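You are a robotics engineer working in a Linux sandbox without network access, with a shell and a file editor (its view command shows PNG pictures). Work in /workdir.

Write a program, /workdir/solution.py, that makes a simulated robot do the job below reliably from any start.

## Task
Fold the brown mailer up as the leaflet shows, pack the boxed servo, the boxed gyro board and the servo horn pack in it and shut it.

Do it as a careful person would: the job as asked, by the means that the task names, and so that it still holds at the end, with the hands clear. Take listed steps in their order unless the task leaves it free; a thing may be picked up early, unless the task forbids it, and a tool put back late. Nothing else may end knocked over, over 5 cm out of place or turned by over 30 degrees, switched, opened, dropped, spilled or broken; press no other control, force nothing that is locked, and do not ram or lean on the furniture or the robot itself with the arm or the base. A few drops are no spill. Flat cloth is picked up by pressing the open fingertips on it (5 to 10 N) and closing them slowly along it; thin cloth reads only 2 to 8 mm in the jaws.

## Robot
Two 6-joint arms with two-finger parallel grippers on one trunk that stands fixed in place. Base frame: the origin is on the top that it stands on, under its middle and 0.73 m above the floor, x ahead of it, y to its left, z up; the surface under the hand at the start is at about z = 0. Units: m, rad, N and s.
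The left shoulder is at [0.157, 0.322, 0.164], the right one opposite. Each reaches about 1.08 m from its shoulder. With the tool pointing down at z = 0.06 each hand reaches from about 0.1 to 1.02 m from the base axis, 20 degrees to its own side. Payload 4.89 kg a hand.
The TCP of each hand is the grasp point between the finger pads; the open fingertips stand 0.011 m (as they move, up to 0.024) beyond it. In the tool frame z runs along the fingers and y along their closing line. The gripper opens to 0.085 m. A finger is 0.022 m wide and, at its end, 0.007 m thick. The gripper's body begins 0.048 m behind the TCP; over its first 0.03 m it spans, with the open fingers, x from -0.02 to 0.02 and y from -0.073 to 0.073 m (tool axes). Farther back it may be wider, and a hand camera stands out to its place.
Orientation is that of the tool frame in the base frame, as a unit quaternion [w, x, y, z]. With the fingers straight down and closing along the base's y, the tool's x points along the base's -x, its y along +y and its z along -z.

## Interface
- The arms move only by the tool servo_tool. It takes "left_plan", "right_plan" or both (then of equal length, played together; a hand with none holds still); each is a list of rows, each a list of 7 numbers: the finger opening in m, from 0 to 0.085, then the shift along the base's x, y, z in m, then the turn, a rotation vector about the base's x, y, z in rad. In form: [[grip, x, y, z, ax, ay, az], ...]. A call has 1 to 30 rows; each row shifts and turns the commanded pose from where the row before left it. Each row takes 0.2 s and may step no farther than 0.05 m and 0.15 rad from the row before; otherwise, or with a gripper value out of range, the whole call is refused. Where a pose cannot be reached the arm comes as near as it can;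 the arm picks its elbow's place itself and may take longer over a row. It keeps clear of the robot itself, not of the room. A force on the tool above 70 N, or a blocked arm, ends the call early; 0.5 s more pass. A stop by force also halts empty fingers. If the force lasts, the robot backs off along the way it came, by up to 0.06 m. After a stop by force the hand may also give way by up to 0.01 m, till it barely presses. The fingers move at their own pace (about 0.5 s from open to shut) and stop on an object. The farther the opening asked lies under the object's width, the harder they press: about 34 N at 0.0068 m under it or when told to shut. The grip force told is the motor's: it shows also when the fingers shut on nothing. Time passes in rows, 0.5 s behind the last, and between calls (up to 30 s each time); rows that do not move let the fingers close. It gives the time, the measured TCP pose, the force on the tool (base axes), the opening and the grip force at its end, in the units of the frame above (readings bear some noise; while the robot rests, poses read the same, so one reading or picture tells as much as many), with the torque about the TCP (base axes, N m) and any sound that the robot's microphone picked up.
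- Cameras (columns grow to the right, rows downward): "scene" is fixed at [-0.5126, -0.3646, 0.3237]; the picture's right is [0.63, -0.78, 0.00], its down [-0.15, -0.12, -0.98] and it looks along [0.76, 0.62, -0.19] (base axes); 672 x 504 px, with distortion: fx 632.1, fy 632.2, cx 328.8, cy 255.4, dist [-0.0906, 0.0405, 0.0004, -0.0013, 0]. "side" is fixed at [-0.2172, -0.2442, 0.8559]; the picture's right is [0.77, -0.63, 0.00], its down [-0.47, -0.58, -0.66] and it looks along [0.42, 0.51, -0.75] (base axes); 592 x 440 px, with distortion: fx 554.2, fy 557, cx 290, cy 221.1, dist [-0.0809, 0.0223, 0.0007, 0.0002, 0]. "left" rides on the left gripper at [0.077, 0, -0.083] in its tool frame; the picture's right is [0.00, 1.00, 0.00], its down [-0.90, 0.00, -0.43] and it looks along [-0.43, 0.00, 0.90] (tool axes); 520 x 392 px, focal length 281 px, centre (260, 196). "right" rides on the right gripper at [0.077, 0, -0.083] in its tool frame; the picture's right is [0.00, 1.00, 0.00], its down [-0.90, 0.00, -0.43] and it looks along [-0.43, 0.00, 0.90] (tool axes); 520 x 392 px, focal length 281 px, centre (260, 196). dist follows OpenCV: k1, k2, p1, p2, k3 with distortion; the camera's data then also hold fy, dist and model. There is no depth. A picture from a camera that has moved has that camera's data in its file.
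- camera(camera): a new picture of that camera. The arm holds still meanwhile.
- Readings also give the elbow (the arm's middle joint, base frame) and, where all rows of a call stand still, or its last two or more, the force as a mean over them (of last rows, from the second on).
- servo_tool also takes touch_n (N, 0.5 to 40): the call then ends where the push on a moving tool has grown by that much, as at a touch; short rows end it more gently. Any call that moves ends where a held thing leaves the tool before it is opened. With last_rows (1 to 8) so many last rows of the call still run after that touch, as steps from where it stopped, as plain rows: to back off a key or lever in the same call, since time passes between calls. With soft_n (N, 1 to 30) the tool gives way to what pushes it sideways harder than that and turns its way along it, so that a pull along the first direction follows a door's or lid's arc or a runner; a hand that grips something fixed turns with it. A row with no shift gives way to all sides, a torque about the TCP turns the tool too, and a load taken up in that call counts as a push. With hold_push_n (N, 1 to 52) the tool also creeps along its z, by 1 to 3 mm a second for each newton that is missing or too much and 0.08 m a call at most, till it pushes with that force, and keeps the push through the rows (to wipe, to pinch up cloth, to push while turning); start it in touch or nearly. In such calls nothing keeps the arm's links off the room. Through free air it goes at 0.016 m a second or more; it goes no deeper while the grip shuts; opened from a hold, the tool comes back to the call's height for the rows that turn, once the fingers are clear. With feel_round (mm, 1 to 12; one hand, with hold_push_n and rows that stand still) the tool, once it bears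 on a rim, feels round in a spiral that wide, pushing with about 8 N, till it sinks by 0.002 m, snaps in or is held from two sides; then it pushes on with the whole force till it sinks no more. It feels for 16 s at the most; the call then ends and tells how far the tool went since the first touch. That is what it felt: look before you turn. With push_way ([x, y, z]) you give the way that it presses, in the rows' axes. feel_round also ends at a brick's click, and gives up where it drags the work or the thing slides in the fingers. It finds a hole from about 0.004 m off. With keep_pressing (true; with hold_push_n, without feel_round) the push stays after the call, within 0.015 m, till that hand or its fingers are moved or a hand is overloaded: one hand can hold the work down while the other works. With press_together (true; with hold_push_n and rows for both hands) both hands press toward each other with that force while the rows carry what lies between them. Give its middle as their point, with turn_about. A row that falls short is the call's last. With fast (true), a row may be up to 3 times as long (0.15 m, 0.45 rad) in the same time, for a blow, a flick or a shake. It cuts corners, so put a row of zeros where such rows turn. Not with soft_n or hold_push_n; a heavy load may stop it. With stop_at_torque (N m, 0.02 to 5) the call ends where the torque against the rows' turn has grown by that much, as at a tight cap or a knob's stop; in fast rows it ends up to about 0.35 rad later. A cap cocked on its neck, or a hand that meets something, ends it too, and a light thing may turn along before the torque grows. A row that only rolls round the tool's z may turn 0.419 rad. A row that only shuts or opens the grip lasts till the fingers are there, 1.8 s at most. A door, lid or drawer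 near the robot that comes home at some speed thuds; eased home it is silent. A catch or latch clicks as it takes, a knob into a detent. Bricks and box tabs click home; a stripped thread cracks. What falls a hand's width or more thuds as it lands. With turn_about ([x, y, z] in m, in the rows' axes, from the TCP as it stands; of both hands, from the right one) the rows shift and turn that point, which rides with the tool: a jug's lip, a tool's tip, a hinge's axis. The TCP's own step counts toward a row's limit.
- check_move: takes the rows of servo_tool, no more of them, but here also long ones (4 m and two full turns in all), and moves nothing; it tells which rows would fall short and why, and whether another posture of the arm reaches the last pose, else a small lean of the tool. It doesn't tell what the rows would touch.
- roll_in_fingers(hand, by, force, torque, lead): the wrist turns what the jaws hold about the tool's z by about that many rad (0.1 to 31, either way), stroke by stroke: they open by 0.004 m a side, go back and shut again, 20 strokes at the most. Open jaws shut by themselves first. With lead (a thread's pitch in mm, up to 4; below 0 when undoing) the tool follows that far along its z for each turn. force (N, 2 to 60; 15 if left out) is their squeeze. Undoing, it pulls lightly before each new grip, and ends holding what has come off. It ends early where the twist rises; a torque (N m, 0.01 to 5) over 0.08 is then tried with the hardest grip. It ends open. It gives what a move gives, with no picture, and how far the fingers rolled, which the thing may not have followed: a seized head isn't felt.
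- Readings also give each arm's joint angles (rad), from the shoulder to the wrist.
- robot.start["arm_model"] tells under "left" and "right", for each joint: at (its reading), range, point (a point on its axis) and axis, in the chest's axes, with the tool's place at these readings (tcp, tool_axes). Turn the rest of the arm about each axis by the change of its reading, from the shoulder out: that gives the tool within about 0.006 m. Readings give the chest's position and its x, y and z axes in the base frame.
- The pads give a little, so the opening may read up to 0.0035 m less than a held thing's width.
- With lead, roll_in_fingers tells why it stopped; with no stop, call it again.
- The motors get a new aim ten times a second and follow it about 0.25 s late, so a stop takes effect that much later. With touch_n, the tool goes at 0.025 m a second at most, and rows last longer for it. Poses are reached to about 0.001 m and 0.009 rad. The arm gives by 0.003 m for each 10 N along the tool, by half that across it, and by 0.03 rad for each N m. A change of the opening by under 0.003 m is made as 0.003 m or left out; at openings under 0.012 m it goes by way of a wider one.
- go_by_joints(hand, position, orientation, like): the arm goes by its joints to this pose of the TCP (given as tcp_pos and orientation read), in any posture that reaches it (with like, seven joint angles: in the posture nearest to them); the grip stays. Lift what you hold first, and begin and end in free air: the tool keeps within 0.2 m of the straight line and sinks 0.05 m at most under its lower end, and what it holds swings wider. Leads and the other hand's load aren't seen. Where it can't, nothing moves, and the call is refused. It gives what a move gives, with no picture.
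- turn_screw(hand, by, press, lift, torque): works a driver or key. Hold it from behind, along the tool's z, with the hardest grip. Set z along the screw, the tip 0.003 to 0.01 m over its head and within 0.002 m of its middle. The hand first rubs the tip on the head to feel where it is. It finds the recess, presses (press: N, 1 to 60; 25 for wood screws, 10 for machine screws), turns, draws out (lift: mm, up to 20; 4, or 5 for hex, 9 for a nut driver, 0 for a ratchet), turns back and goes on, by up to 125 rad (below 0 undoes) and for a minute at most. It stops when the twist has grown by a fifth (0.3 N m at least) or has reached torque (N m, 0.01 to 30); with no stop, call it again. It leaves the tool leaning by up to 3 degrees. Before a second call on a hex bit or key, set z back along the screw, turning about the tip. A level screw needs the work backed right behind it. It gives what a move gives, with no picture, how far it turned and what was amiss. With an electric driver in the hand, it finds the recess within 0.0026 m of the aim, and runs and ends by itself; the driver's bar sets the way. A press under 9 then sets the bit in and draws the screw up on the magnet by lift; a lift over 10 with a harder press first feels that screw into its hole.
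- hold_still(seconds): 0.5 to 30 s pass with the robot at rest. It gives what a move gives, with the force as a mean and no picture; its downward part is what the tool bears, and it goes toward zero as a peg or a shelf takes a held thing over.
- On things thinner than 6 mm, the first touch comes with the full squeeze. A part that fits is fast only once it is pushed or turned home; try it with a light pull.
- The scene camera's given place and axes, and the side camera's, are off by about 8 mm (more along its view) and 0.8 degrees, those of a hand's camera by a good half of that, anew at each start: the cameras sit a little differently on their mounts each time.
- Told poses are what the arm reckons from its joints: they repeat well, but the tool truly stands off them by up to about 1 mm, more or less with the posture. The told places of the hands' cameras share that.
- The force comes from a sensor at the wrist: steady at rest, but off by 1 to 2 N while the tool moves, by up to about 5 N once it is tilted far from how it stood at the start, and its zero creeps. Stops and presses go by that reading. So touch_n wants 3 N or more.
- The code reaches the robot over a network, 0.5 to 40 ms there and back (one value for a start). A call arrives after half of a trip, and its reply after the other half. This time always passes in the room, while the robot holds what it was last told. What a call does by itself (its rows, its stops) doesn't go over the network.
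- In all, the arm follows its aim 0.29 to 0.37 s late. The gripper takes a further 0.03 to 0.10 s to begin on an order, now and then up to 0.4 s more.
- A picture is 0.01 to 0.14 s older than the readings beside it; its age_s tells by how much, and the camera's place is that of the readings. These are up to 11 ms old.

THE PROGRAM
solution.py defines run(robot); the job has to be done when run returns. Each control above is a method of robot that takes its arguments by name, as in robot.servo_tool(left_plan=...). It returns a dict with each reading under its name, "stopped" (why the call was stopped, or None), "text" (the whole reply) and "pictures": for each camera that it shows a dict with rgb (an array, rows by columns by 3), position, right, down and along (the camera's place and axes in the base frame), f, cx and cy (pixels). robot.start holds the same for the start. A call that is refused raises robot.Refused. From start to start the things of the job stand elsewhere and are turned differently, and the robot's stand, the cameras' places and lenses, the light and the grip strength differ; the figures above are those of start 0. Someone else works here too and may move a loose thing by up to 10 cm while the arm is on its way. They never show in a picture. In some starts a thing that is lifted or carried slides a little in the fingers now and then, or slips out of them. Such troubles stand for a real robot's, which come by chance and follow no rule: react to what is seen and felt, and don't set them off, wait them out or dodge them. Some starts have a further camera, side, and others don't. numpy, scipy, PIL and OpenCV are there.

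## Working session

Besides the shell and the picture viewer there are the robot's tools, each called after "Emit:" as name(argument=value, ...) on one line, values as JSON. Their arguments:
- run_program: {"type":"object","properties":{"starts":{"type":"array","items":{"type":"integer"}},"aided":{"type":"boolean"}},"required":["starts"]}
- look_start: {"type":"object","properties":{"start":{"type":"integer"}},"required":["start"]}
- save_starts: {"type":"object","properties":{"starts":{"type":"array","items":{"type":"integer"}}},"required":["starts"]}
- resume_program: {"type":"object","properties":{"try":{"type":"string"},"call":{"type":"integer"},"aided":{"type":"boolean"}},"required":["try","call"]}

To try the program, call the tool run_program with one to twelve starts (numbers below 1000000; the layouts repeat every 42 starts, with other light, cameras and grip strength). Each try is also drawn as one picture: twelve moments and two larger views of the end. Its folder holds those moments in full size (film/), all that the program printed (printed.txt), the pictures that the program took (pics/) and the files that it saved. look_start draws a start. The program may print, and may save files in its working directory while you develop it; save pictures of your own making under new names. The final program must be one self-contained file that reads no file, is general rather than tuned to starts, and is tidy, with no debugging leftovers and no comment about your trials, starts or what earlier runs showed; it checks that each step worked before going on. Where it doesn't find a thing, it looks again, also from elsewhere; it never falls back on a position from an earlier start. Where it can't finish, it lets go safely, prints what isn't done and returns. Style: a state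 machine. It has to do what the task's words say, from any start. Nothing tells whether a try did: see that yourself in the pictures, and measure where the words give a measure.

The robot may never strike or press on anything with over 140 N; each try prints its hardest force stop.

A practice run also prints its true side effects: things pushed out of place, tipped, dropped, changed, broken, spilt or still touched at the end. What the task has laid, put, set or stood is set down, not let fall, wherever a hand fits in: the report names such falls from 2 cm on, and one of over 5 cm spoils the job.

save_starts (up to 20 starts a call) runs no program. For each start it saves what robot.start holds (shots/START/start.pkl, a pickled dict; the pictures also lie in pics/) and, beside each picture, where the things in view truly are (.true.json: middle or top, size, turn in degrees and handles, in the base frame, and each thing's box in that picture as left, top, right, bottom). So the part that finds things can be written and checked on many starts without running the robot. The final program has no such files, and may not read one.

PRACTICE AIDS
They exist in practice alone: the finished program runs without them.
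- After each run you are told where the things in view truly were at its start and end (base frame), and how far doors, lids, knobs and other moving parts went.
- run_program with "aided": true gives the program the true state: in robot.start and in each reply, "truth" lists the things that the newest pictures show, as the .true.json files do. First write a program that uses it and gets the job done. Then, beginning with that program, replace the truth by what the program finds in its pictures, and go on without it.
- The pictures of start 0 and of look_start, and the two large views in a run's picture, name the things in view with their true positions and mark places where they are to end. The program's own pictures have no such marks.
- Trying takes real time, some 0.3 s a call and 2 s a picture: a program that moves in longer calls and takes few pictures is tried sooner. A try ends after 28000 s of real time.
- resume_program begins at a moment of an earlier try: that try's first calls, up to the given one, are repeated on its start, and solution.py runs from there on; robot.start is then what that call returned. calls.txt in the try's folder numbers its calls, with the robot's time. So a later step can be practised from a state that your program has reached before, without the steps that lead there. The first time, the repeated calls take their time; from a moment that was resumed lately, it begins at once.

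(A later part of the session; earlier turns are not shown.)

Emit:
run_program(starts=[43,47,65,68,75,80,45,46,73,83,72,53], aided=true)

```text
start 43: the program ran to its end; ended at 2309 s after 687 calls; force stops 1, the hardest at 74 N; side effects: pk mailer lid is still touched; pk mailer flap is still touched; picture: runs/060_start43/film.png
truly, at the start (base frame, m): brown mailer middle [0.337, -0.2, 0.002], turned 115.0 degrees; boxed servo middle [0.263, -0.459, 0.01], turned 61.0 degrees; brown mailer inside top [0.333, -0.201, 0.003], turned 115.0 degrees; boxed gyro board middle [0.109, -0.076, 0.009], turned 47.0 degrees; servo horn pack middle [0.038, -0.155, 0.009], turned -166.0 degrees; brown mailer right front ear middle [0.368, -0.059, 0.002], turned to -0.0 degrees (shut 90.0, open 0.0); brown mailer front wall middle [0.417, -0.163, 0.002], turned to 0.0 degrees (shut 90.0, open 0.0); brown mailer left inner wall middle [0.418, -0.376, 0.002], turned to 0.0 degrees (shut 90.0, open 0.0); brown mailer left wall top middle [0.404, -0.345, 0.002], turned to 0.0 degrees (shut 90.0, open 0.0); brown mailer left outer wall middle [0.389, -0.313, 0.002], turned to -0.0 degrees (shut 90.0, open 0.0); brown mailer right outer wall middle [0.285, -0.086, 0.002], turned to -0.0 degrees (shut 90.0, open 0.0); brown mailer left back ear middle [0.307, -0.34, 0.002], turned to 0.0 degrees (shut 90.0, open 0.0); brown mailer left front ear middle [0.464, -0.268, 0.002], turned to -0.0 degrees (shut 90.0, open 0.0); brown mailer right wall top middle [0.27, -0.054, 0.002], turned to 0.0 degrees (shut 90.0, open 0.0); brown mailer right inner wall middle [0.256, -0.023, 0.002], turned to 0.0 degrees (shut 90.0, open 0.0); brown mailer left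 lid wing middle [0.222, -0.368, 0.002], turned to 0.0 degrees (shut 90.0, open 0.0)
truly, at the end (base frame, m): brown mailer middle [0.335, 0.377, 0.431], turned 178.0 degrees; boxed servo middle [0.369, 0.389, 0.435], turned 88.0 degrees; brown mailer inside top [0.335, 0.372, 0.432], turned 178.0 degrees; boxed gyro board middle [0.407, 0.381, 0.423], turned 88.0 degrees; servo horn pack middle [0.331, 0.406, 0.444], turned -92.0 degrees; brown mailer lid middle [0.361, 0.303, 0.542], turned to -6.4 degrees (shut 90.0, open 0.0); brown mailer tuck flap middle [0.372, 0.317, 0.582], turned to 127.3 degrees (shut 90.0, open 0.0); brown mailer right lid wing middle [0.283, 0.328, 0.567], turned to 87.5 degrees (shut 90.0, open 0.0); brown mailer left lid wing middle [0.45, 0.322, 0.524], turned to 71.3 degrees (shut 90.0, open 0.0); brown mailer back wall middle [0.34, 0.317, 0.459], turned to 87.6 degrees (shut 90.0, open 0.0); brown mailer right wall top middle [0.263, 0.376, 0.515], turned to 87.0 degrees (shut 90.0, open 0.0); brown mailer right back ear middle [0.254, 0.345, 0.482], turned to 89.5 degrees (shut 90.0, open 0.0); brown mailer left back ear middle [0.431, 0.339, 0.437], turned to 83.0 degrees (shut 90.0, open 0.0); brown mailer right inner wall middle [0.259, 0.377, 0.484], turned to 92.4 degrees (shut 90.0, open 0.0); brown mailer left inner wall middle [0.458, 0.37, 0.459], turned to 73.5 degrees (shut 90.0, open 0.0); brown mailer right outer wall middle [0.252, 0.378, 0.485], turned to 89.6 degrees (shut 90.0, open 0.0)
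truly, parts that move: brown mailer right front ear turns from 90 (shut) to 0 (open) degrees: -0 at the start, -13.9 to 156.5 on the way, 89.5 at the end; brown mailer front wall turns from 90 (shut) to 0 (open) degrees: 0 at the start, 0 to 141.6 on the way, 89.6 at the end; brown mailer left inner wall turns from 90 (shut) to 0 (open) degrees: 0 at the start, -0.1 to 111.5 on the way, 73.5 at the end; brown mailer left wall top turns from 90 (shut) to 0 (open) degrees: 0 at the start, -0.1 to 76.5 on the way, 47.8 at the end; brown mailer left outer wall turns from 90 (shut) to 0 (open) degrees: -0 at the start, -0 to 90.4 on the way, 38.7 at the end; brown mailer right outer wall turns from 90 (shut) to 0 (open) degrees: -0 at the start, -0.2 to 90.4 on the way, 89.6 at the end; brown mailer left back ear turns from 90 (shut) to 0 (open) degrees: 0 at the start, -26.8 to 152.7 on the way, 83 at the end; brown mailer left front ear turns from 90 (shut) to 0 (open) degrees: -0 at the start, -13.9 to 155.8 on the way, 87.1 at the end
  the mailer is not where it was
  the mailer is not where it was
  the mailer is not where it was
  the left hand was stopped
  the mailer does not look as it should
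  the mailer does not look as it should
  the mailer does not look as it should
  the mailer does not look as it should
== #686 t=2282 cpu=573 20:03:44 The mailer is not finished: dev stop: troubles. Packed so far: boxed gyro board, boxed servo, servo horn pack.
calls 687 t 2308.6 cpu 573

start 47: the program ran to its end; ended at 1985 s after 634 calls; force stops 0; side effects: none; picture: runs/060_start47/film.png
truly, at the start (base frame, m): brown mailer middle [0.306, -0.417, 0.002], turned 89.0 degrees; boxed servo middle [0.162, -0.701, 0.01], turned -158.0 degrees; brown mailer inside top [0.302, -0.417, 0.003], turned 89.0 degrees; boxed gyro board middle [0.141, -0.17, 0.009], turned -89.0 degrees; servo horn pack middle [0.035, -0.258, 0.009], turned 115.0 degrees; brown mailer left front ear middle [0.39, -0.534, 0.002], turned to -0.0 degrees (shut 90.0, open 0.0); brown mailer left inner wall middle [0.302, -0.611, 0.002], turned to 0.0 degrees (shut 90.0, open 0.0); brown mailer left wall top middle [0.303, -0.577, 0.002], turned to 0.0 degrees (shut 90.0, open 0.0); brown mailer left outer wall middle [0.303, -0.542, 0.002], turned to -0.0 degrees (shut 90.0, open 0.0); brown mailer front wall middle [0.393, -0.419, 0.002], turned to 0.0 degrees (shut 90.0, open 0.0); brown mailer right front ear middle [0.395, -0.304, 0.002], turned to -0.0 degrees (shut 90.0, open 0.0); brown mailer right inner wall middle [0.31, -0.223, 0.002], turned to 0.0 degrees (shut 90.0, open 0.0); brown mailer right wall top middle [0.309, -0.257, 0.002], turned to 0.0 degrees (shut 90.0, open 0.0); brown mailer left back ear middle [0.217, -0.53, 0.002], turned to 0.0 degrees (shut 90.0, open 0.0); brown mailer right outer wall middle [0.308, -0.292, 0.002],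 turned to -0.0 degrees (shut 90.0, open 0.0); brown mailer back wall middle [0.218, -0.415, 0.002], turned to -0.0 degrees (shut 90.0, open 0.0)
truly, at the end (base frame, m): brown mailer middle [0.322, -0.002, 0.002], turned -105.0 degrees; boxed servo middle [0.319, -0.004, 0.013], turned 165.0 degrees; brown mailer inside top [0.326, -0.003, 0.003], turned -105.0 degrees; boxed gyro board middle [0.334, 0.048, 0.012], turned -17.0 degrees; servo horn pack middle [0.306, -0.053, 0.012], turned 166.0 degrees
truly, parts that move: brown mailer left front ear turns from 90 (shut) to 0 (open) degrees: -0 at the start, -14.7 to 155.3 on the way, 89.5 at the end; brown mailer left inner wall turns from 90 (shut) to 0 (open) degrees: 0 at the start, -0.1 to 109.2 on the way, 94.7 at the end; brown mailer left wall top turns from 90 (shut) to 0 (open) degrees: 0 at the start, 0 to 86.9 on the way, 84.6 at the end; brown mailer left outer wall turns from 90 (shut) to 0 (open) degrees: -0 at the start, -0 to 90.4 on the way, 89.6 at the end; brown mailer front wall turns from 90 (shut) to 0 (open) degrees: 0 at the start, 0 to 142 on the way, 89.4 at the end; brown mailer right front ear turns from 90 (shut) to 0 (open) degrees: -0 at the start, -14.7 to 156.1 on the way, 89.6 at the end; brown mailer right inner wall turns from 90 (shut) to 0 (open) degrees: 0 at the start, 0 to 109.7 on the way, 99.1 at the end; brown mailer right wall top turns from 90 (shut) to 0 (open) degrees: 0 at the start, 0 to 85.8 on the way, 80.1 at the end
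  the servo horn pack has slipped out
  the left hand did not get to its place
  the boxed gyro board lies out of this grasp's reach
== #633 t=1979 cpu=365 19:51:55 The mailer is packed and shut.
calls 634 t 1985.4 cpu 365

start 65: the program ran to its end; ended at 2156 s after 521 calls; force stops 0; side effects: none; picture: runs/060_start65/film.png
truly, at the start (base frame, m): brown mailer middle [0.271, -0.088, 0.002], turned 123.0 degrees; boxed servo middle [0.241, -0.355, 0.01], turned -131.0 degrees; brown mailer inside top [0.267, -0.09, 0.003], turned 123.0 degrees; boxed gyro board middle [0.056, 0.094, 0.009], turned 40.0 degrees; servo horn pack middle [0.261, 0.208, 0.009], turned -30.0 degrees; brown mailer front wall middle [0.344, -0.04, 0.002], turned to 0.0 degrees (shut 90.0, open 0.0); brown mailer left front ear middle [0.406, -0.137, 0.002], turned to -0.0 degrees (shut 90.0, open 0.0); brown mailer right front ear middle [0.28, 0.055, 0.002], turned to -0.0 degrees (shut 90.0, open 0.0); brown mailer left inner wall middle [0.377, -0.251, 0.002], turned to 0.0 degrees (shut 90.0, open 0.0); brown mailer left wall top middle [0.358, -0.222, 0.002], turned to 0.0 degrees (shut 90.0, open 0.0); brown mailer left outer wall middle [0.339, -0.193, 0.002], turned to -0.0 degrees (shut 90.0, open 0.0); brown mailer right outer wall middle [0.202, 0.016, 0.002], turned to -0.0 degrees (shut 90.0, open 0.0); brown mailer left back ear middle [0.261, -0.232, 0.002], turned to 0.0 degrees (shut 90.0, open 0.0); brown mailer right wall top middle [0.183, 0.045, 0.002], turned to 0.0 degrees (shut 90.0, open 0.0)
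truly, at the end (base frame, m): brown mailer middle [0.237, -0.171, 0.002], turned 35.0 degrees; boxed servo middle [0.398, -0.444, 0.01], turned -133.0 degrees; brown mailer inside top [0.234, -0.167, 0.003], turned 35.0 degrees; boxed gyro board middle [0.239, 0.56, 0.009], turned 24.0 degrees; servo horn pack middle [0.359, 0.561, 0.009], turned -28.0 degrees; brown mailer tuck flap middle [0.205, -0.125, 0.199], turned to 0.8 degrees (shut 90.0, open 0.0)
truly, parts that move: brown mailer front wall turns from 90 (shut) to 0 (open) degrees: 0 at the start, 0 to 145.6 on the way, 69 at the end; brown mailer left front ear turns from 90 (shut) to 0 (open) degrees: -0 at the start, -25.3 to 154 on the way, 89 at the end; brown mailer right front ear turns from 90 (shut) to 0 (open) degrees: -0 at the start, -25.3 to 153.8 on the way, 88.8 at the end; brown mailer left inner wall turns from 90 (shut) to 0 (open) degrees: 0 at the start, 0 to 0.8 on the way, 0.8 at the end; brown mailer left wall top turns from 90 (shut) to 0 (open) degrees: 0 at the start, 0 to 1 on the way, 0.7 at the end; brown mailer left outer wall turns from 90 (shut) to 0 (open) degrees: -0 at the start, -0.8 to 61.1 on the way, 31.1 at the end; brown mailer right outer wall turns from 90 (shut) to 0 (open) degrees: -0 at the start, -0 to 90.4 on the way, 37.4 at the end; brown mailer left back ear turns from 90 (shut) to 0 (open) degrees: 0 at the start, -27.8 to 149.4 on the way, 86.1 at the end
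  the mailer does not look as it should
  the mailer does not look as it should
  the mailer does not look as it should
  the mailer does not look as it should
  the mailer does not look as it should
  the mailer does not look as it should
  the mailer does not look as it should
  there is no place with room for the arms
== #520 t=2122 cpu=1231 20:03:27 The mailer is not finished: dev stop: troubles. Packed so far: nothing.
calls 521 t 2155.8 cpu 1231

start 68: the program ran to its end; ended at 1883 s after 637 calls; force stops 1, the hardest at 70 N; side effects: none; picture: runs/060_start68/film.png
truly, at the start (base frame, m): brown mailer middle [0.059, 0.181, 0.002], turned -79.0 degrees; boxed servo middle [0.351, 0.525, 0.01], turned 48.0 degrees; brown mailer inside top [0.063, 0.182, 0.003], turned -79.0 degrees; boxed gyro board middle [0.368, 0.025, 0.009], turned -175.0 degrees; servo horn pack middle [0.236, -0.01, 0.009], turned 84.0 degrees; mailer leaflet middle [0.521, 0.334, 0.133], turned -92.0 degrees; brown mailer right lid wing middle [0.251, 0.112, 0.002], turned to 0.0 degrees (shut 90.0, open 0.0); light switch rocker middle [0.734, 0.45, 0.463], turned to 7.0 degrees (shut -7.0, open 7.0); brown mailer tuck flap middle [0.312, 0.231, 0.002], turned to -0.0 degrees (shut 90.0, open 0.0); brown mailer left lid wing middle [0.211, 0.318, 0.002], turned to 0.0 degrees (shut 90.0, open 0.0)
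truly, at the end (base frame, m): brown mailer middle [0.361, -0.08, 0.002], turned 120.0 degrees; boxed servo middle [0.362, -0.078, 0.013], turned -150.0 degrees; brown mailer inside top [0.358, -0.082, 0.003], turned 120.0 degrees; light switch rocker middle [0.734, 0.45, 0.463], turned to 7.0 degrees (shut -7.0, open 7.0)
truly, parts that move: brown mailer right lid wing turns from 90 (shut) to 0 (open) degrees: 0 at the start, 0 to 149.3 on the way, 89.1 at the end; light switch rocker turns from -7 (shut) to 7 (open) degrees: 7 at the start, 7 to 7 on the way, 7 at the end; brown mailer tuck flap turns from 90 (shut) to 0 (open) degrees: -0 at the start, -0 to 116.2 on the way, 88.4 at the end; brown mailer left lid wing turns from 90 (shut) to 0 (open) degrees: 0 at the start, 0 to 149 on the way, 89.1 at the end; brown mailer left inner wall turns from 90 (shut) to 0 (open) degrees: 0 at the start, 0 to 110.9 on the way, 98.9 at the end; brown mailer right back ear turns from 90 (shut) to 0 (open) degrees: 0 at the start, -29.4 to 155.9 on the way, 89.5 at the end; brown mailer right inner wall turns from 90 (shut) to 0 (open) degrees: 0 at the start, 0 to 104.2 on the way, 91.4 at the end; brown mailer right wall top turns from 90 (shut) to 0 (open) degrees: 0 at the start, 0 to 89.1 on the way, 88 at the end
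  the left hand was stopped
  the left hand did not get to its place
== #636 t=1876 cpu=250 19:44:43 The mailer is packed and shut.
calls 637 t 1883.5 cpu 251

start 75: the program ran to its end; ended at 1727 s after 573 calls; force stops 0; side effects: none; picture: runs/060_start75/film.png
truly, at the start (base frame, m): brown mailer middle [0.237, -0.365, 0.002], turned 106.0 degrees; boxed servo middle [0.188, -0.672, 0.01], turned -95.0 degrees; brown mailer inside top [0.233, -0.366, 0.003], turned 106.0 degrees; boxed gyro board middle [0.039, -0.121, 0.009], turned 153.0 degrees; servo horn pack middle [0.022, -0.228, 0.009], turned -41.0 degrees; brown mailer left inner wall middle [0.292, -0.551, 0.002], turned to 0.0 degrees (shut 90.0, open 0.0); brown mailer right front ear middle [0.287, -0.23, 0.002], turned to -0.0 degrees (shut 90.0, open 0.0); brown mailer left wall top middle [0.282, -0.518, 0.002], turned to 0.0 degrees (shut 90.0, open 0.0); brown mailer right inner wall middle [0.182, -0.179, 0.002], turned to 0.0 degrees (shut 90.0, open 0.0); brown mailer right wall top middle [0.192, -0.212, 0.002], turned to 0.0 degrees (shut 90.0, open 0.0); brown mailer right outer wall middle [0.201, -0.245, 0.002], turned to -0.0 degrees (shut 90.0, open 0.0); brown mailer left outer wall middle [0.272, -0.485, 0.002], turned to -0.0 degrees (shut 90.0, open 0.0); brown mailer left back ear middle [0.187, -0.5, 0.002], turned to 0.0 degrees (shut 90.0, open 0.0); brown mailer front wall middle [0.321, -0.34, 0.002], turned to 0.0 degrees (shut 90.0, open 0.0)
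truly, at the end (base frame, m): brown mailer middle [0.323, 0.0, 0.002], turned -74.0 degrees; brown mailer inside top [0.327, 0.001, 0.003], turned -74.0 degrees; servo horn pack middle [0.337, -0.056, 0.012], turned 19.0 degrees
truly, parts that move: brown mailer left inner wall turns from 90 (shut) to 0 (open) degrees: 0 at the start, 0 to 109.9 on the way, 93.6 at the end; brown mailer right front ear turns from 90 (shut) to 0 (open) degrees: -0 at the start, -11.5 to 155.6 on the way, 89.5 at the end; brown mailer left wall top turns from 90 (shut) to 0 (open) degrees: 0 at the start, -0.2 to 87.1 on the way, 85.7 at the end; brown mailer right inner wall turns from 90 (shut) to 0 (open) degrees: 0 at the start, 0 to 102.7 on the way, 91.3 at the end; brown mailer right wall top turns from 90 (shut) to 0 (open) degrees: 0 at the start, 0 to 88.7 on the way, 88 at the end; brown mailer right outer wall turns from 90 (shut) to 0 (open) degrees: -0 at the start, -0 to 90.4 on the way, 89.6 at the end; brown mailer left outer wall turns from 90 (shut) to 0 (open) degrees: -0 at the start, -1.5 to 90.4 on the way, 89.6 at the end; brown mailer left back ear turns from 90 (shut) to 0 (open) degrees: 0 at the start, -28 to 157.2 on the way, 89.9 at the end
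== #572 t=1721 cpu=337 19:47:42 The mailer is packed and shut.
calls 573 t 1727.2 cpu 337

start 80: the program ran to its end; ended at 1583 s after 569 calls; force stops 0; side effects: none; picture: runs/060_start80/film.png
truly, at the start (base frame, m): brown mailer middle [0.144, 0.154, 0.002], turned -90.0 degrees; boxed servo middle [0.228, 0.416, 0.01], turned -126.0 degrees; brown mailer inside top [0.148, 0.154, 0.003], turned -90.0 degrees; boxed gyro board middle [0.215, -0.173, 0.009], turned 36.0 degrees; servo horn pack middle [0.038, -0.161, 0.009], turned 84.0 degrees; mailer leaflet middle [0.537, 0.261, 0.133], turned -80.0 degrees; brown mailer tuck flap middle [0.401, 0.153, 0.002], turned to -0.0 degrees (shut 90.0, open 0.0); brown mailer right lid wing middle [0.318, 0.048, 0.002], turned to 0.0 degrees (shut 90.0, open 0.0); brown mailer lid middle [0.319, 0.153, 0.002], turned to -0.0 degrees (shut 90.0, open 0.0); light switch rocker middle [0.733, 0.35, 0.463], turned to 7.0 degrees (shut -7.0, open 7.0); brown mailer left lid wing middle [0.319, 0.258, 0.002], turned to 0.0 degrees (shut 90.0, open 0.0); brown mailer right back ear middle [0.23, 0.039, 0.002], turned to 0.0 degrees (shut 90.0, open 0.0); brown mailer back wall middle [0.232, 0.154, 0.002], turned to -0.0 degrees (shut 90.0, open 0.0); brown mailer left back ear middle [0.231, 0.269, 0.002], turned to 0.0 degrees (shut 90.0, open 0.0); brown mailer right outer wall middle [0.143, 0.029, 0.002], turned to -0.0 degrees (shut 90.0, open 0.0); brown mailer right wall top middle [0.143, -0.006, 0.002], turned to 0.0 degrees (shut 90.0, open 0.0)
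truly, at the end (base frame, m): brown mailer middle [0.28, -0.081, 0.002], turned -105.0 degrees; boxed servo middle [0.281, -0.48, 0.01], turned -37.0 degrees; brown mailer inside top [0.284, -0.082, 0.003], turned -105.0 degrees; boxed gyro board middle [0.361, -0.64, 0.009], turned 38.0 degrees; servo horn pack middle [0.038, -0.161, 0.009], turned 84.0 degrees; light switch rocker middle [0.733, 0.35, 0.463], turned to 7.0 degrees (shut -7.0, open 7.0); brown mailer tuck flap middle [0.36, -0.103, 0.2], turned to 0.6 degrees (shut 90.0, open 0.0)
truly, parts that move: brown mailer tuck flap turns from 90 (shut) to 0 (open) degrees: -0 at the start, -0 to 4.3 on the way, 0.6 at the end; brown mailer right lid wing turns from 90 (shut) to 0 (open) degrees: 0 at the start, 0 to 0.1 on the way, 0 at the end; brown mailer lid turns from 90 (shut) to 0 (open) degrees: -0 at the start, -0.4 to 13.4 on the way, 0.6 at the end; light switch rocker turns from -7 (shut) to 7 (open) degrees: 7 at the start, 7 to 7 on the way, 7 at the end; brown mailer left lid wing turns from 90 (shut) to 0 (open) degrees: 0 at the start, 0 to 1.4 on the way, 0.6 at the end; brown mailer right back ear turns from 90 (shut) to 0 (open) degrees: 0 at the start, -27.2 to 155.9 on the way, 91 at the end; brown mailer back wall turns from 90 (shut) to 0 (open) degrees: -0 at the start, -0.1 to 147.6 on the way, 81.9 at the end; brown mailer left back ear turns from 90 (shut) to 0 (open) degrees: 0 at the start, -27.2 to 156.3 on the way, 87.7 at the end
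  the boxed gyro board has been moved
== #565 t=1566 cpu=259 19:42:11 The mailer is not finished: the step 'right_back left' does not work. Packed so far: nothing.
calls 569 t 1583.1 cpu 259

start 45: the program ran to its end; ended at 273 s after 69 calls; force stops 0; side effects: none; picture: runs/060_start45/film.png
truly, at the start (base frame, m): brown mailer middle [0.068, 0.2, 0.002], turned -87.0 degrees; boxed servo middle [0.208, 0.425, 0.01], turned 121.0 degrees; brown mailer inside top [0.072, 0.2, 0.003], turned -87.0 degrees; boxed gyro board middle [0.004, -0.085, 0.009], turned -3.0 degrees; servo horn pack middle [0.266, 0.006, 0.009], turned 7.0 degrees; mailer leaflet middle [0.472, 0.178, 0.133], turned -88.0 degrees; light switch rocker middle [0.684, 0.4, 0.463], turned to 7.0 degrees (shut -7.0, open 7.0); brown mailer right lid wing middle [0.248, 0.104, 0.002], turned to 0.0 degrees (shut 90.0, open 0.0); brown mailer tuck flap middle [0.325, 0.213, 0.002], turned to -0.0 degrees (shut 90.0, open 0.0); brown mailer left lid wing middle [0.237, 0.314, 0.002], turned to 0.0 degrees (shut 90.0, open 0.0); brown mailer lid middle [0.242, 0.209, 0.002], turned to -0.0 degrees (shut 90.0, open 0.0); brown mailer right back ear middle [0.161, 0.09, 0.002], turned to 0.0 degrees (shut 90.0, open 0.0); brown mailer left back ear middle [0.149, 0.319, 0.002], turned to 0.0 degrees (shut 90.0, open 0.0)
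truly, at the end (base frame, m): brown mailer middle [0.068, 0.2, 0.002], turned -87.0 degrees; boxed servo middle [0.208, 0.425, 0.01], turned 121.0 degrees; brown mailer inside top [0.072, 0.2, 0.003], turned -87.0 degrees; boxed gyro board middle [0.004, -0.085, 0.009], turned -3.0 degrees; servo horn pack middle [0.266, 0.006, 0.009], turned 7.0 degrees; light switch rocker middle [0.684, 0.4, 0.463], turned to 7.0 degrees (shut -7.0, open 7.0)
truly, parts that move: light switch rocker turns from -7 (shut) to 7 (open) degrees: 7 at the start, 7 to 7 on the way, 7 at the end; brown mailer right lid wing turns from 90 (shut) to 0 (open) degrees: 0 at the start, 0 to 0 on the way, 0 at the end; brown mailer tuck flap turns from 90 (shut) to 0 (open) degrees: -0 at the start, -0 to -0 on the way, -0 at the end; brown mailer left lid wing turns from 90 (shut) to 0 (open) degrees: 0 at the start, 0 to 0 on the way, 0 at the end; brown mailer lid turns from 90 (shut) to 0 (open) degrees: -0 at the start, -0 to -0 on the way, -0 at the end; brown mailer right back ear turns from 90 (shut) to 0 (open) degrees: 0 at the start, 0 to 0 on the way, 0 at the end; brown mailer left back ear turns from 90 (shut) to 0 (open) degrees: 0 at the start, 0 to 0 on the way, 0 at the end; brown mailer back wall turns from 90 (shut) to 0 (open) degrees: -0 at the start, -0 to -0 on the way, -0 at the end
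  the blank cannot be pushed to a place with room for the arms
  the blank cannot be pushed to a place with room for the arms
  the blank cannot be pushed to a place with room for the arms
  the blank cannot be pushed to a place with room for the arms
== #67 t=264 cpu=981 19:33:29 The mailer is not finished: the step 'place_blank' does not work. Packed so far: nothing.
calls 69 t 272.7 cpu 981

start 46: the program ran to its end; ended at 2485 s after 749 calls; force stops 1, the hardest at 76 N; side effects: pk mailer on the floor; pk servo on the floor; pk horns on the floor; picture: runs/060_start46/film.png
truly, at the start (base frame, m): brown mailer middle [0.307, -0.451, 0.002], turned 100.0 degrees; boxed servo middle [0.25, -0.731, 0.01], turned 62.0 degrees; brown mailer inside top [0.303, -0.451, 0.003], turned 100.0 degrees; boxed gyro board middle [0.008, -0.154, 0.009], turned 51.0 degrees; servo horn pack middle [0.146, -0.286, 0.009], turned -131.0 degrees; brown mailer left inner wall middle [0.34, -0.642, 0.002], turned to 0.0 degrees (shut 90.0, open 0.0); brown mailer right inner wall middle [0.274, -0.259, 0.002], turned to 0.0 degrees (shut 90.0, open 0.0); brown mailer right front ear middle [0.373, -0.323, 0.002], turned to -0.0 degrees (shut 90.0, open 0.0); brown mailer right wall top middle [0.28, -0.293, 0.002], turned to 0.0 degrees (shut 90.0, open 0.0); brown mailer left wall top middle [0.334, -0.608, 0.002], turned to 0.0 degrees (shut 90.0, open 0.0); brown mailer right outer wall middle [0.286, -0.327, 0.002], turned to -0.0 degrees (shut 90.0, open 0.0)
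truly, at the end (base frame, m): brown mailer middle [0.923, 0.081, -0.728], turned -45.0 degrees; boxed servo middle [0.704, 0.154, -0.72], turned 163.0 degrees; brown mailer inside top [0.926, 0.084, -0.727], turned -45.0 degrees; boxed gyro board middle [0.973, 0.038, -0.707], turned -135.0 degrees; servo horn pack middle [0.467, 0.234, -0.721], turned -46.0 degrees
truly, parts that move: brown mailer left inner wall turns from 90 (shut) to 0 (open) degrees: 0 at the start, 0 to 110.1 on the way, 104 at the end; brown mailer right inner wall turns from 90 (shut) to 0 (open) degrees: 0 at the start, -0.1 to 111.1 on the way, 84.7 at the end; brown mailer right front ear turns from 90 (shut) to 0 (open) degrees: -0 at the start, -17.6 to 159.9 on the way, 89.5 at the end; brown mailer right wall top turns from 90 (shut) to 0 (open) degrees: 0 at the start, 0 to 96.4 on the way, 94.9 at the end; brown mailer left wall top turns from 90 (shut) to 0 (open) degrees: 0 at the start, -0.2 to 81.5 on the way, 75 at the end; brown mailer right outer wall turns from 90 (shut) to 0 (open) degrees: -0 at the start, -0 to 90.5 on the way, 89.6 at the end; brown mailer tuck flap turns from 90 (shut) to 0 (open) degrees: -0 at the start, -0 to 158.7 on the way, 158.7 at the end; brown mailer lid turns from 90 (shut) to 0 (open) degrees: -0 at the start, -6.4 to 22.9 on the way, 21.3 at the end
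  the left hand was stopped
  the mailer does not look as it should
  the mailer does not look as it should
  the mailer does not look as it should
  the mailer does not look as it should
  the mailer does not look as it should
  the mailer does not look as it should
  the mailer does not look as it should
== #748 t=2463 cpu=693 20:01:49 The mailer is not finished: dev stop: troubles. Packed so far: boxed gyro board, boxed servo, servo horn pack.
calls 749 t 2485.3 cpu 693

start 73: the program ran to its end; ended at 2011 s after 642 calls; force stops 0; side effects: none; picture: runs/060_start73/film.png
truly, at the start (base frame, m): brown mailer middle [0.342, -0.662, 0.002], turned 55.0 degrees; boxed servo middle [0.088, -0.824, 0.01], turned -92.0 degrees; brown mailer inside top [0.338, -0.66, 0.003], turned 55.0 degrees; boxed gyro board middle [0.221, -0.315, 0.009], turned 87.0 degrees; servo horn pack middle [0.352, -0.371, 0.009], turned 51.0 degrees; brown mailer left outer wall middle [0.27, -0.764, 0.002], turned to -0.0 degrees (shut 90.0, open 0.0); brown mailer left wall top middle [0.25, -0.793, 0.002], turned to 0.0 degrees (shut 90.0, open 0.0); brown mailer left front ear middle [0.346, -0.806, 0.002], turned to -0.0 degrees (shut 90.0, open 0.0); brown mailer left inner wall middle [0.23, -0.821, 0.002], turned to 0.0 degrees (shut 90.0, open 0.0); brown mailer left back ear middle [0.205, -0.706, 0.002], turned to 0.0 degrees (shut 90.0, open 0.0); brown mailer front wall middle [0.413, -0.712, 0.002], turned to 0.0 degrees (shut 90.0, open 0.0); brown mailer back wall middle [0.269, -0.611, 0.002], turned to -0.0 degrees (shut 90.0, open 0.0); brown mailer left lid wing middle [0.138, -0.647, 0.002], turned to 0.0 degrees (shut 90.0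, open 0.0); brown mailer lid middle [0.199, -0.562, 0.002], turned to -0.0 degrees (shut 90.0, open 0.0); brown mailer right front ear middle [0.479, -0.618, 0.002], turned to -0.0 degrees (shut 90.0, open 0.0); brown mailer right outer wall middle [0.414, -0.56, 0.002], turned to -0.0 degrees (shut 90.0, open 0.0)
truly, at the end (base frame, m): brown mailer middle [0.361, -0.16, 0.002], turned 90.0 degrees; boxed servo middle [0.364, -0.159, 0.013], turned 180.0 degrees; brown mailer inside top [0.357, -0.16, 0.003], turned 90.0 degrees; boxed gyro board middle [0.363, -0.213, 0.012], turned -2.0 degrees; servo horn pack middle [0.365, -0.108, 0.012], turned 1.0 degrees
truly, parts that move: brown mailer left outer wall turns from 90 (shut) to 0 (open) degrees: -0 at the start, -0 to 90.5 on the way, 89.6 at the end; brown mailer left wall top turns from 90 (shut) to 0 (open) degrees: 0 at the start, 0 to 87.5 on the way, 87.1 at the end; brown mailer left front ear turns from 90 (shut) to 0 (open) degrees: -0 at the start, -17.5 to 158.3 on the way, 89.7 at the end; brown mailer left inner wall turns from 90 (shut) to 0 (open) degrees: 0 at the start, 0 to 109.1 on the way, 92.3 at the end; brown mailer left back ear turns from 90 (shut) to 0 (open) degrees: 0 at the start, -46.1 to 160.1 on the way, 89.9 at the end; brown mailer front wall turns from 90 (shut) to 0 (open) degrees: 0 at the start, -0.1 to 142.8 on the way, 89.4 at the end; brown mailer back wall turns from 90 (shut) to 0 (open) degrees: -0 at the start, -0 to 152.7 on the way, 91 at the end; brown mailer left lid wing turns from 90 (shut) to 0 (open) degrees: 0 at the start, 0 to 149 on the way, 89.1 at the end
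  the left hand did not get to its place
  the left hand did not get to its place
  the left hand did not get to its place
  the left hand did not get to its place
  the boxed gyro board is not in the fingers
== #641 t=2006 cpu=355 19:50:14 The mailer is packed and shut.
calls 642 t 2011.0 cpu 355

start 83: the program ran to its end; ended at 659 s after 177 calls; force stops 0; side effects: none; picture: runs/060_start83/film.png
truly, at the start (base frame, m): brown mailer middle [0.081, 0.166, 0.002], turned -85.0 degrees; boxed servo middle [0.281, 0.372, 0.01], turned -53.0 degrees; brown mailer inside top [0.085, 0.166, 0.003], turned -85.0 degrees; boxed gyro board middle [0.227, -0.028, 0.009], turned 60.0 degrees; servo horn pack middle [0.131, -0.213, 0.009], turned -164.0 degrees; mailer leaflet middle [0.537, 0.178, 0.133], turned -83.0 degrees; brown mailer right lid wing middle [0.264, 0.076, 0.002], turned to 0.0 degrees (shut 90.0, open 0.0); light switch rocker middle [0.734, 0.35, 0.463], turned to 7.0 degrees (shut -7.0, open 7.0); brown mailer tuck flap middle [0.337, 0.188, 0.002], turned to -0.0 degrees (shut 90.0, open 0.0); door lever middle [0.772, 0.761, 0.291], turned to -0.0 degrees (shut 0.0, open 40.0); brown mailer lid middle [0.255, 0.181, 0.002], turned to -0.0 degrees (shut 90.0, open 0.0); brown mailer left lid wing middle [0.246, 0.286, 0.002], turned to 0.0 degrees (shut 90.0, open 0.0); brown mailer right back ear middle [0.177, 0.059, 0.002], turned to 0.0 degrees (shut 90.0, open 0.0)
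truly, at the end (base frame, m): brown mailer middle [0.13, 0.178, 0.002], turned -5.0 degrees; boxed servo middle [0.482, -0.398, 0.01], turned 83.0 degrees; brown mailer inside top [0.131, 0.182, 0.003], turned -5.0 degrees; boxed gyro board middle [0.36, -0.641, 0.009], turned 62.0 degrees; servo horn pack middle [0.131, -0.213, 0.009], turned -164.0 degrees
truly, parts that move: brown mailer right lid wing turns from 90 (shut) to 0 (open) degrees: 0 at the start, 0 to 0 on the way, 0 at the end; light switch rocker turns from -7 (shut) to 7 (open) degrees: 7 at the start, 7 to 7 on the way, 7 at the end; brown mailer tuck flap turns from 90 (shut) to 0 (open) degrees: -0 at the start, -0 to 0.1 on the way, 0.1 at the end; door lever turns from 0 (shut) to 40 (open) degrees: -0 at the start, -0 to -0 on the way, -0 at the end; brown mailer lid turns from 90 (shut) to 0 (open) degrees: -0 at the start, -0 to -0 on the way, -0 at the end; brown mailer left lid wing turns from 90 (shut) to 0 (open) degrees: 0 at the start, 0 to 0 on the way, 0 at the end; brown mailer right back ear turns from 90 (shut) to 0 (open) degrees: 0 at the start, 0 to 0.1 on the way, 0.1 at the end; brown mailer left inner wall turns from 90 (shut) to 0 (open) degrees: 0 at the start, 0 to 0 on the way, 0 at the end
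  the boxed gyro board has slipped out
  there is no free way for the right hand
  there is no free way for the right hand
  there is no free way for the right hand
  there is no free way for the right hand
== #175 t=650 cpu=246 19:19:42 The mailer is not finished: the step 'place_blank' does not work. Packed so far: nothing.
calls 177 t 658.9 cpu 246

start 72: the program ran to its end; ended at 1742 s after 584 calls; force stops 0; side effects: none; picture: runs/060_start72/film.png
truly, at the start (base frame, m): brown mailer middle [0.14, 0.231, 0.002], turned -53.0 degrees; boxed servo middle [0.299, 0.551, 0.01], turned -59.0 degrees; brown mailer inside top [0.143, 0.234, 0.003], turned -53.0 degrees; boxed gyro board middle [0.363, -0.061, 0.009], turned 103.0 degrees; servo horn pack middle [0.157, -0.082, 0.009], turned 161.0 degrees; mailer leaflet middle [0.568, 0.21, 0.133], turned -81.0 degrees; light switch rocker middle [0.734, 0.45, 0.463], turned to 7.0 degrees (shut -7.0, open 7.0); brown mailer tuck flap middle [0.347, 0.384, 0.002], turned to -0.0 degrees (shut 90.0, open 0.0); brown mailer right inner wall middle [0.256, 0.075, 0.002], turned to 0.0 degrees (shut 90.0, open 0.0); brown mailer right back ear middle [0.278, 0.19, 0.002], turned to 0.0 degrees (shut 90.0, open 0.0); brown mailer right lid wing middle [0.343, 0.251, 0.002], turned to 0.0 degrees (shut 90.0, open 0.0); brown mailer right wall top middle [0.235, 0.103, 0.002], turned to 0.0 degrees (shut 90.0, open 0.0); brown mailer right outer wall middle [0.215, 0.131, 0.002], turned to -0.0 degrees (shut 90.0, open 0.0); door lever middle [0.772, 0.861, 0.291], turned to -0.0 degrees (shut 0.0, open 40.0); brown mailer left lid wing middle [0.218, 0.42, 0.002], turned to 0.0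 degrees (shut 90.0, open 0.0); brown mailer lid middle [0.28, 0.335, 0.002], turned to -0.0 degrees (shut 90.0, open 0.0)
truly, at the end (base frame, m): brown mailer middle [0.323, -0.042, 0.002], turned -75.0 degrees; brown mailer inside top [0.327, -0.041, 0.003], turned -75.0 degrees; boxed gyro board middle [0.306, 0.015, 0.012], turned 14.0 degrees; servo horn pack middle [0.335, -0.096, 0.012], turned 19.0 degrees; light switch rocker middle [0.734, 0.45, 0.463], turned to 7.0 degrees (shut -7.0, open 7.0)
truly, parts that move: light switch rocker turns from -7 (shut) to 7 (open) degrees: 7 at the start, 7 to 7 on the way, 7 at the end; brown mailer tuck flap turns from 90 (shut) to 0 (open) degrees: -0 at the start, -0 to 113.4 on the way, 88.1 at the end; brown mailer right inner wall turns from 90 (shut) to 0 (open) degrees: 0 at the start, 0 to 110.5 on the way, 93.6 at the end; brown mailer right back ear turns from 90 (shut) to 0 (open) degrees: 0 at the start, -28.7 to 157.1 on the way, 89.5 at the end; brown mailer right lid wing turns from 90 (shut) to 0 (open) degrees: 0 at the start, 0 to 150.3 on the way, 89.1 at the end; brown mailer right wall top turns from 90 (shut) to 0 (open) degrees: 0 at the start, 0 to 87.6 on the way, 85.7 at the end; brown mailer right outer wall turns from 90 (shut) to 0 (open) degrees: -0 at the start, -2 to 90.4 on the way, 89.6 at the end; door lever turns from 0 (shut) to 40 (open) degrees: -0 at the start, -0 to -0 on the way, -0 at the end
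  the boxed gyro board has slipped out
== #583 t=1737 cpu=247 19:41:33 The mailer is packed and shut.
calls 584 t 1742.5 cpu 247

start 53: the program ran to its end; ended at 1949 s after 614 calls; force stops 0; side effects: none; picture: runs/060_start53/film.png
truly, at the start (base frame, m): brown mailer middle [0.239, -0.421, 0.002], turned 74.0 degrees; boxed servo middle [0.097, -0.698, 0.01], turned 69.0 degrees; brown mailer inside top [0.235, -0.42, 0.003], turned 74.0 degrees; boxed gyro board middle [0.067, -0.098, 0.009], turned -41.0 degrees; servo horn pack middle [0.03, -0.199, 0.009], turned -62.0 degrees; brown mailer left front ear middle [0.291, -0.555, 0.002], turned to -0.0 degrees (shut 90.0, open 0.0); brown mailer front wall middle [0.323, -0.445, 0.002], turned to 0.0 degrees (shut 90.0, open 0.0); brown mailer left outer wall middle [0.205, -0.542, 0.002], turned to -0.0 degrees (shut 90.0, open 0.0); brown mailer left wall top middle [0.196, -0.575, 0.002], turned to 0.0 degrees (shut 90.0, open 0.0); brown mailer left inner wall middle [0.187, -0.608, 0.002], turned to 0.0 degrees (shut 90.0, open 0.0); brown mailer right front ear middle [0.353, -0.334, 0.002], turned to -0.0 degrees (shut 90.0, open 0.0); brown mailer right inner wall middle [0.291, -0.234, 0.002], turned to 0.0 degrees (shut 90.0, open 0.0); brown mailer right wall top middle [0.282, -0.267, 0.002], turned to 0.0 degrees (shut 90.0, open 0.0); brown mailer left back ear middle [0.125, -0.509, 0.002], turned to 0.0 degrees (shut 90.0, open 0.0); brown mailer right outer wall middle [0.272, -0.301, 0.002], turned to -0.0 degrees (shut 90.0, open 0.0); brown mailer back wall middle [0.154, -0.398, 0.002], turned to -0.0 degrees (shut 90.0, open 0.0)
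truly, at the end (base frame, m): brown mailer middle [0.241, -0.042, 0.002], turned -135.0 degrees; boxed servo middle [0.238, -0.043, 0.013], turned -45.0 degrees; brown mailer inside top [0.244, -0.045, 0.003], turned -135.0 degrees; boxed gyro board middle [0.272, -0.003, 0.012], turned 135.0 degrees; servo horn pack middle [0.201, -0.08, 0.012], turned -43.0 degrees
truly, parts that move: brown mailer left front ear turns from 90 (shut) to 0 (open) degrees: -0 at the start, -18.3 to 156.2 on the way, 89.6 at the end; brown mailer front wall turns from 90 (shut) to 0 (open) degrees: 0 at the start, 0 to 143.1 on the way, 89.4 at the end; brown mailer left outer wall turns from 90 (shut) to 0 (open) degrees: -0 at the start, -0.2 to 90.4 on the way, 89.6 at the end; brown mailer left wall top turns from 90 (shut) to 0 (open) degrees: 0 at the start, -0.1 to 89.6 on the way, 88.1 at the end; brown mailer left inner wall turns from 90 (shut) to 0 (open) degrees: 0 at the start, 0 to 107.2 on the way, 91.2 at the end; brown mailer right front ear turns from 90 (shut) to 0 (open) degrees: -0 at the start, -18.3 to 159.5 on the way, 89.5 at the end; brown mailer right inner wall turns from 90 (shut) to 0 (open) degrees: 0 at the start, 0 to 110.9 on the way, 95.5 at the end; brown mailer right wall top turns from 90 (shut) to 0 (open) degrees: 0 at the start, 0 to 93.6 on the way, 83.8 at the end
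== #613 t=1944 cpu=382 19:51:39 The mailer is packed and shut.
calls 614 t 1949.5 cpu 382
```

```bash
cd /workdir; for s in 43 46; do echo "--- $s"; grep -n "" runs/060_start$s/out.txt | sed -n '/fold_wing/,$p' | head -24 | cut -c1-230; done; for s in 47 68 75 73 72 53; do echo "--- $s"; sed -n '/bend_flap/,$p' runs/060_start$s/out.txt | grep -v "^==\|^calls" | cut -c1-170; done
```

```text
--- 43
79:== #505 t=1575 cpu=306 19:42:59 fold_wing right
80:    fit l0 hold 0 room 14 #510
81:    look 0.88/497 (0.323,-0.071,75.0) err -0.9,-0.9,-0.2  back=90(89) LI=63(90) LO=41(90) LT=40(90)
82:== #523 t=1635 cpu=308 19:44:52 fold_wing left
83:    carried to (0.360,-0.040,105.0) #533
84:    fit r0 hold 2 room 14 #537
85:    poor fit 0.66/563 of 3 pictures
86:    poor fit 0.66/563 of 3 pictures
87:    look 0.66/563 (0.360,-0.039,105.0) err 2.3,0.2,-0.4 tilt 2 back=91(89) lid=10(2)
88:== #549 t=1709 cpu=326 19:47:05 bend_flap
89:    glance (0.360,-0.039,105.0) err 2.3,0.2,-0.4  
90:    fit r3 hold 1 room 14 #557
91:    poor fit 0.65/515 of 3 pictures
92:    poor fit 0.70/524 of 3 pictures
93:    look 0.70/524 (0.361,-0.039,105.0) err -1.4,1.9,-0.3  back=86(89) flap=80(88)
94:== #570 t=1772 cpu=339 19:48:51 fold_wing left
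95:    #571 t=1785.1 ['stopped in row 4 (left hand): the held thing left the tool; the commanded pose is now the measured one']
96:    fit r0 hold 2 room 12 #577
97:    poor fit 0.70/488 of 3 pictures
98:    poor fit 0.70/488 of 3 pictures
99:    look 0.70/488 (0.359,-0.040,105.0) err -0.2,0.9,-0.4  back=90(89) flap=79(87)
100:== #589 t=1839 cpu=349 19:50:34 shut_lid
101:    glance (0.361,-0.038,103.0) err -1.7,3.3,1.6  back=90(89) flap=64(87) LI=72(90) LO=51(90) LT=46(90)
102:  the mailer is not where it was
--- 46
85:== #569 t=1704 cpu=347 19:46:50 fold_wing left
86:    carried to (0.280,0.040,270.0) #578
87:    fit l0 hold 0 room 13 #585
88:    look 0.96/512 (0.280,0.039,270.0) err 0.9,-1.4,-0.2  back=90(88) LI=104(90) RI=99(90) RT=80(90) RW=76(84)
89:== #598 t=1786 cpu=353 19:48:55 bend_flap
90:    carried to (0.320,0.040,255.0) #610
91:    fit l1 hold 1 room 7 #616
92:    look 0.97/492 (0.320,0.042,255.0) err 0.7,-1.2,0.2  back=88(88) LT=75(90) RI=99(90) RT=80(90) RW=76(84)
93:== #629 t=1877 cpu=365 19:50:27 shut_lid
94:    fit l1 hold 1 room 11 #629
95:    #632 t=1894.4 ['stopped in row 30 (right hand): the held thing left the tool; the commanded pose is now the measured one']
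96:    #634 PRESS  at 76 N
97:    #634 t=1901.2 ['stopped in row 16 (left hand): the force on the tool passed its limit at 76 N (the readings are from after the']
98:  the left hand was stopped
99:== #634 t=1901 cpu=366 19:50:55 recover
100:    #635 t=1903.0 ['stopped in row 5 (left hand): the held thing left the tool; the commanded pose is now the measured one']
101:    #637 t=1912.3 ['heard: thud, thud, thud, thud']
102:    poor fit 0.00/535 of 3 pictures
103:    poor fit 0.01/413 of 3 pictures
104:    poor fit 0.00/989 of 5 pictures
105:    poor fit 0.04/810 of 5 pictures
106:    look 0.04/810 (0.923,0.081,315.0) err -399.5,-455.2,-59.8  
107:  the mailer does not look as it should
108:== #652 t=1965 cpu=408 19:52:22 recover
--- 47
    carried to (0.320,0.000,255.0) #595
    glance (0.320,-0.003,255.0) err -2.9,-0.8,0.0  
    #602 t=1889.7 ['heard: click, click']
    fit l3 hold 3 room 9 #602
    look 0.98/513 (0.321,-0.002,255.0) err -0.8,0.2,-0.2  back=89(90) flap=50(54) RI=99(90) RT=80(90)
    fit l1 hold 3 room 14 #615
    #623 t=1952.0 ['stopped in row 3 (right hand): the held thing left the tool; the commanded pose is now the measured one']
    look 0.94/671 (0.322,-0.002,255.0) err -0.5,0.4,0.0  back=91(90) LI=95(90) LT=85(90) RI=99(90) RT=80(90)
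--- 68
    fit r1 hold 1 room 14 #589
    look 0.98/522 (0.354,-0.117,137.0) err -0.1,0.6,0.1  back=87(89) LI=105(90) LT=74(90)
    #603 t=1779.6 ['stopped in row 3 (left hand): the held thing left the tool; the commanded pose is now the measured one']
    carried to (0.360,-0.080,120.0) #612
    fit l0 hold 2 room 13 #618
    #619 t=1827.9 ['heard: click, click']
    #627 t=1846.5 ['stopped in row 3 (right hand): the held thing left the tool; the commanded pose is now the measured one']
    look 0.94/669 (0.361,-0.080,120.0) err -0.8,0.4,0.1  back=91(89) LI=99(90) LT=80(90)
--- 75
    carried to (0.320,0.000,285.0) #535
    fit r2 hold 2 room 9 #541
    look 0.94/565 (0.323,0.001,286.0) err 0.3,-0.4,0.1  back=89(90) LT=86(90)
    fit r0 hold 2 room 14 #554
    #562 t=1694.2 ['stopped in row 3 (left hand): the held thing left the tool; the commanded pose is now the measured one']
    look 0.99/637 (0.323,0.000,286.0) err 0.3,-1.1,0.1  back=91(90) LT=86(90)
--- 73
    fit r3 hold 1 room 14 #592
    #598 t=1889.7 ['stopped in row 4 (right hand): the held thing left the tool; the commanded pose is now the measured one']
    look 0.96/568 (0.362,-0.237,121.0) err -0.3,-0.5,0.3  back=89(90)
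    #607 t=1910.6 ['stopped in row 4 (left hand): the held thing left the tool; the commanded pose is now the measured one']
    carried to (0.360,-0.160,90.0) #616
    fit l0 hold 0 room 14 #622
    #631 t=1979.8 ['stopped in row 4 (right hand): the held thing left the tool; the commanded pose is now the measured one']
    look 0.97/608 (0.361,-0.160,90.0) err -0.5,-1.5,0.6  back=91(90)
--- 72
    carried to (0.320,-0.040,285.0) #546
    fit r0 hold 0 room 7 #552
    look 0.99/515 (0.322,-0.041,285.0) err -0.2,0.3,0.4  back=89(90) RT=86(90)
    fit r0 hold 0 room 14 #565
    #573 t=1709.4 ['stopped in row 3 (left hand): the held thing left the tool; the commanded pose is now the measured one']
    look 0.90/651 (0.323,-0.042,285.0) err -0.9,-0.2,0.4  back=91(90) RT=86(90)
--- 53
    carried to (0.240,-0.040,225.0) #576
    fit r2 hold 0 room 13 #582
    look 0.98/573 (0.241,-0.041,225.0) err 1.4,-0.9,0.1  back=89(90) RT=84(90)
    fit r0 hold 0 room 14 #595
    #603 t=1916.9 ['stopped in row 3 (left hand): the held thing left the tool; the commanded pose is now the measured one']
    look 0.97/629 (0.241,-0.042,225.0) err 1.4,-1.1,0.4  back=91(90) RI=96(90) RT=84(90)
```

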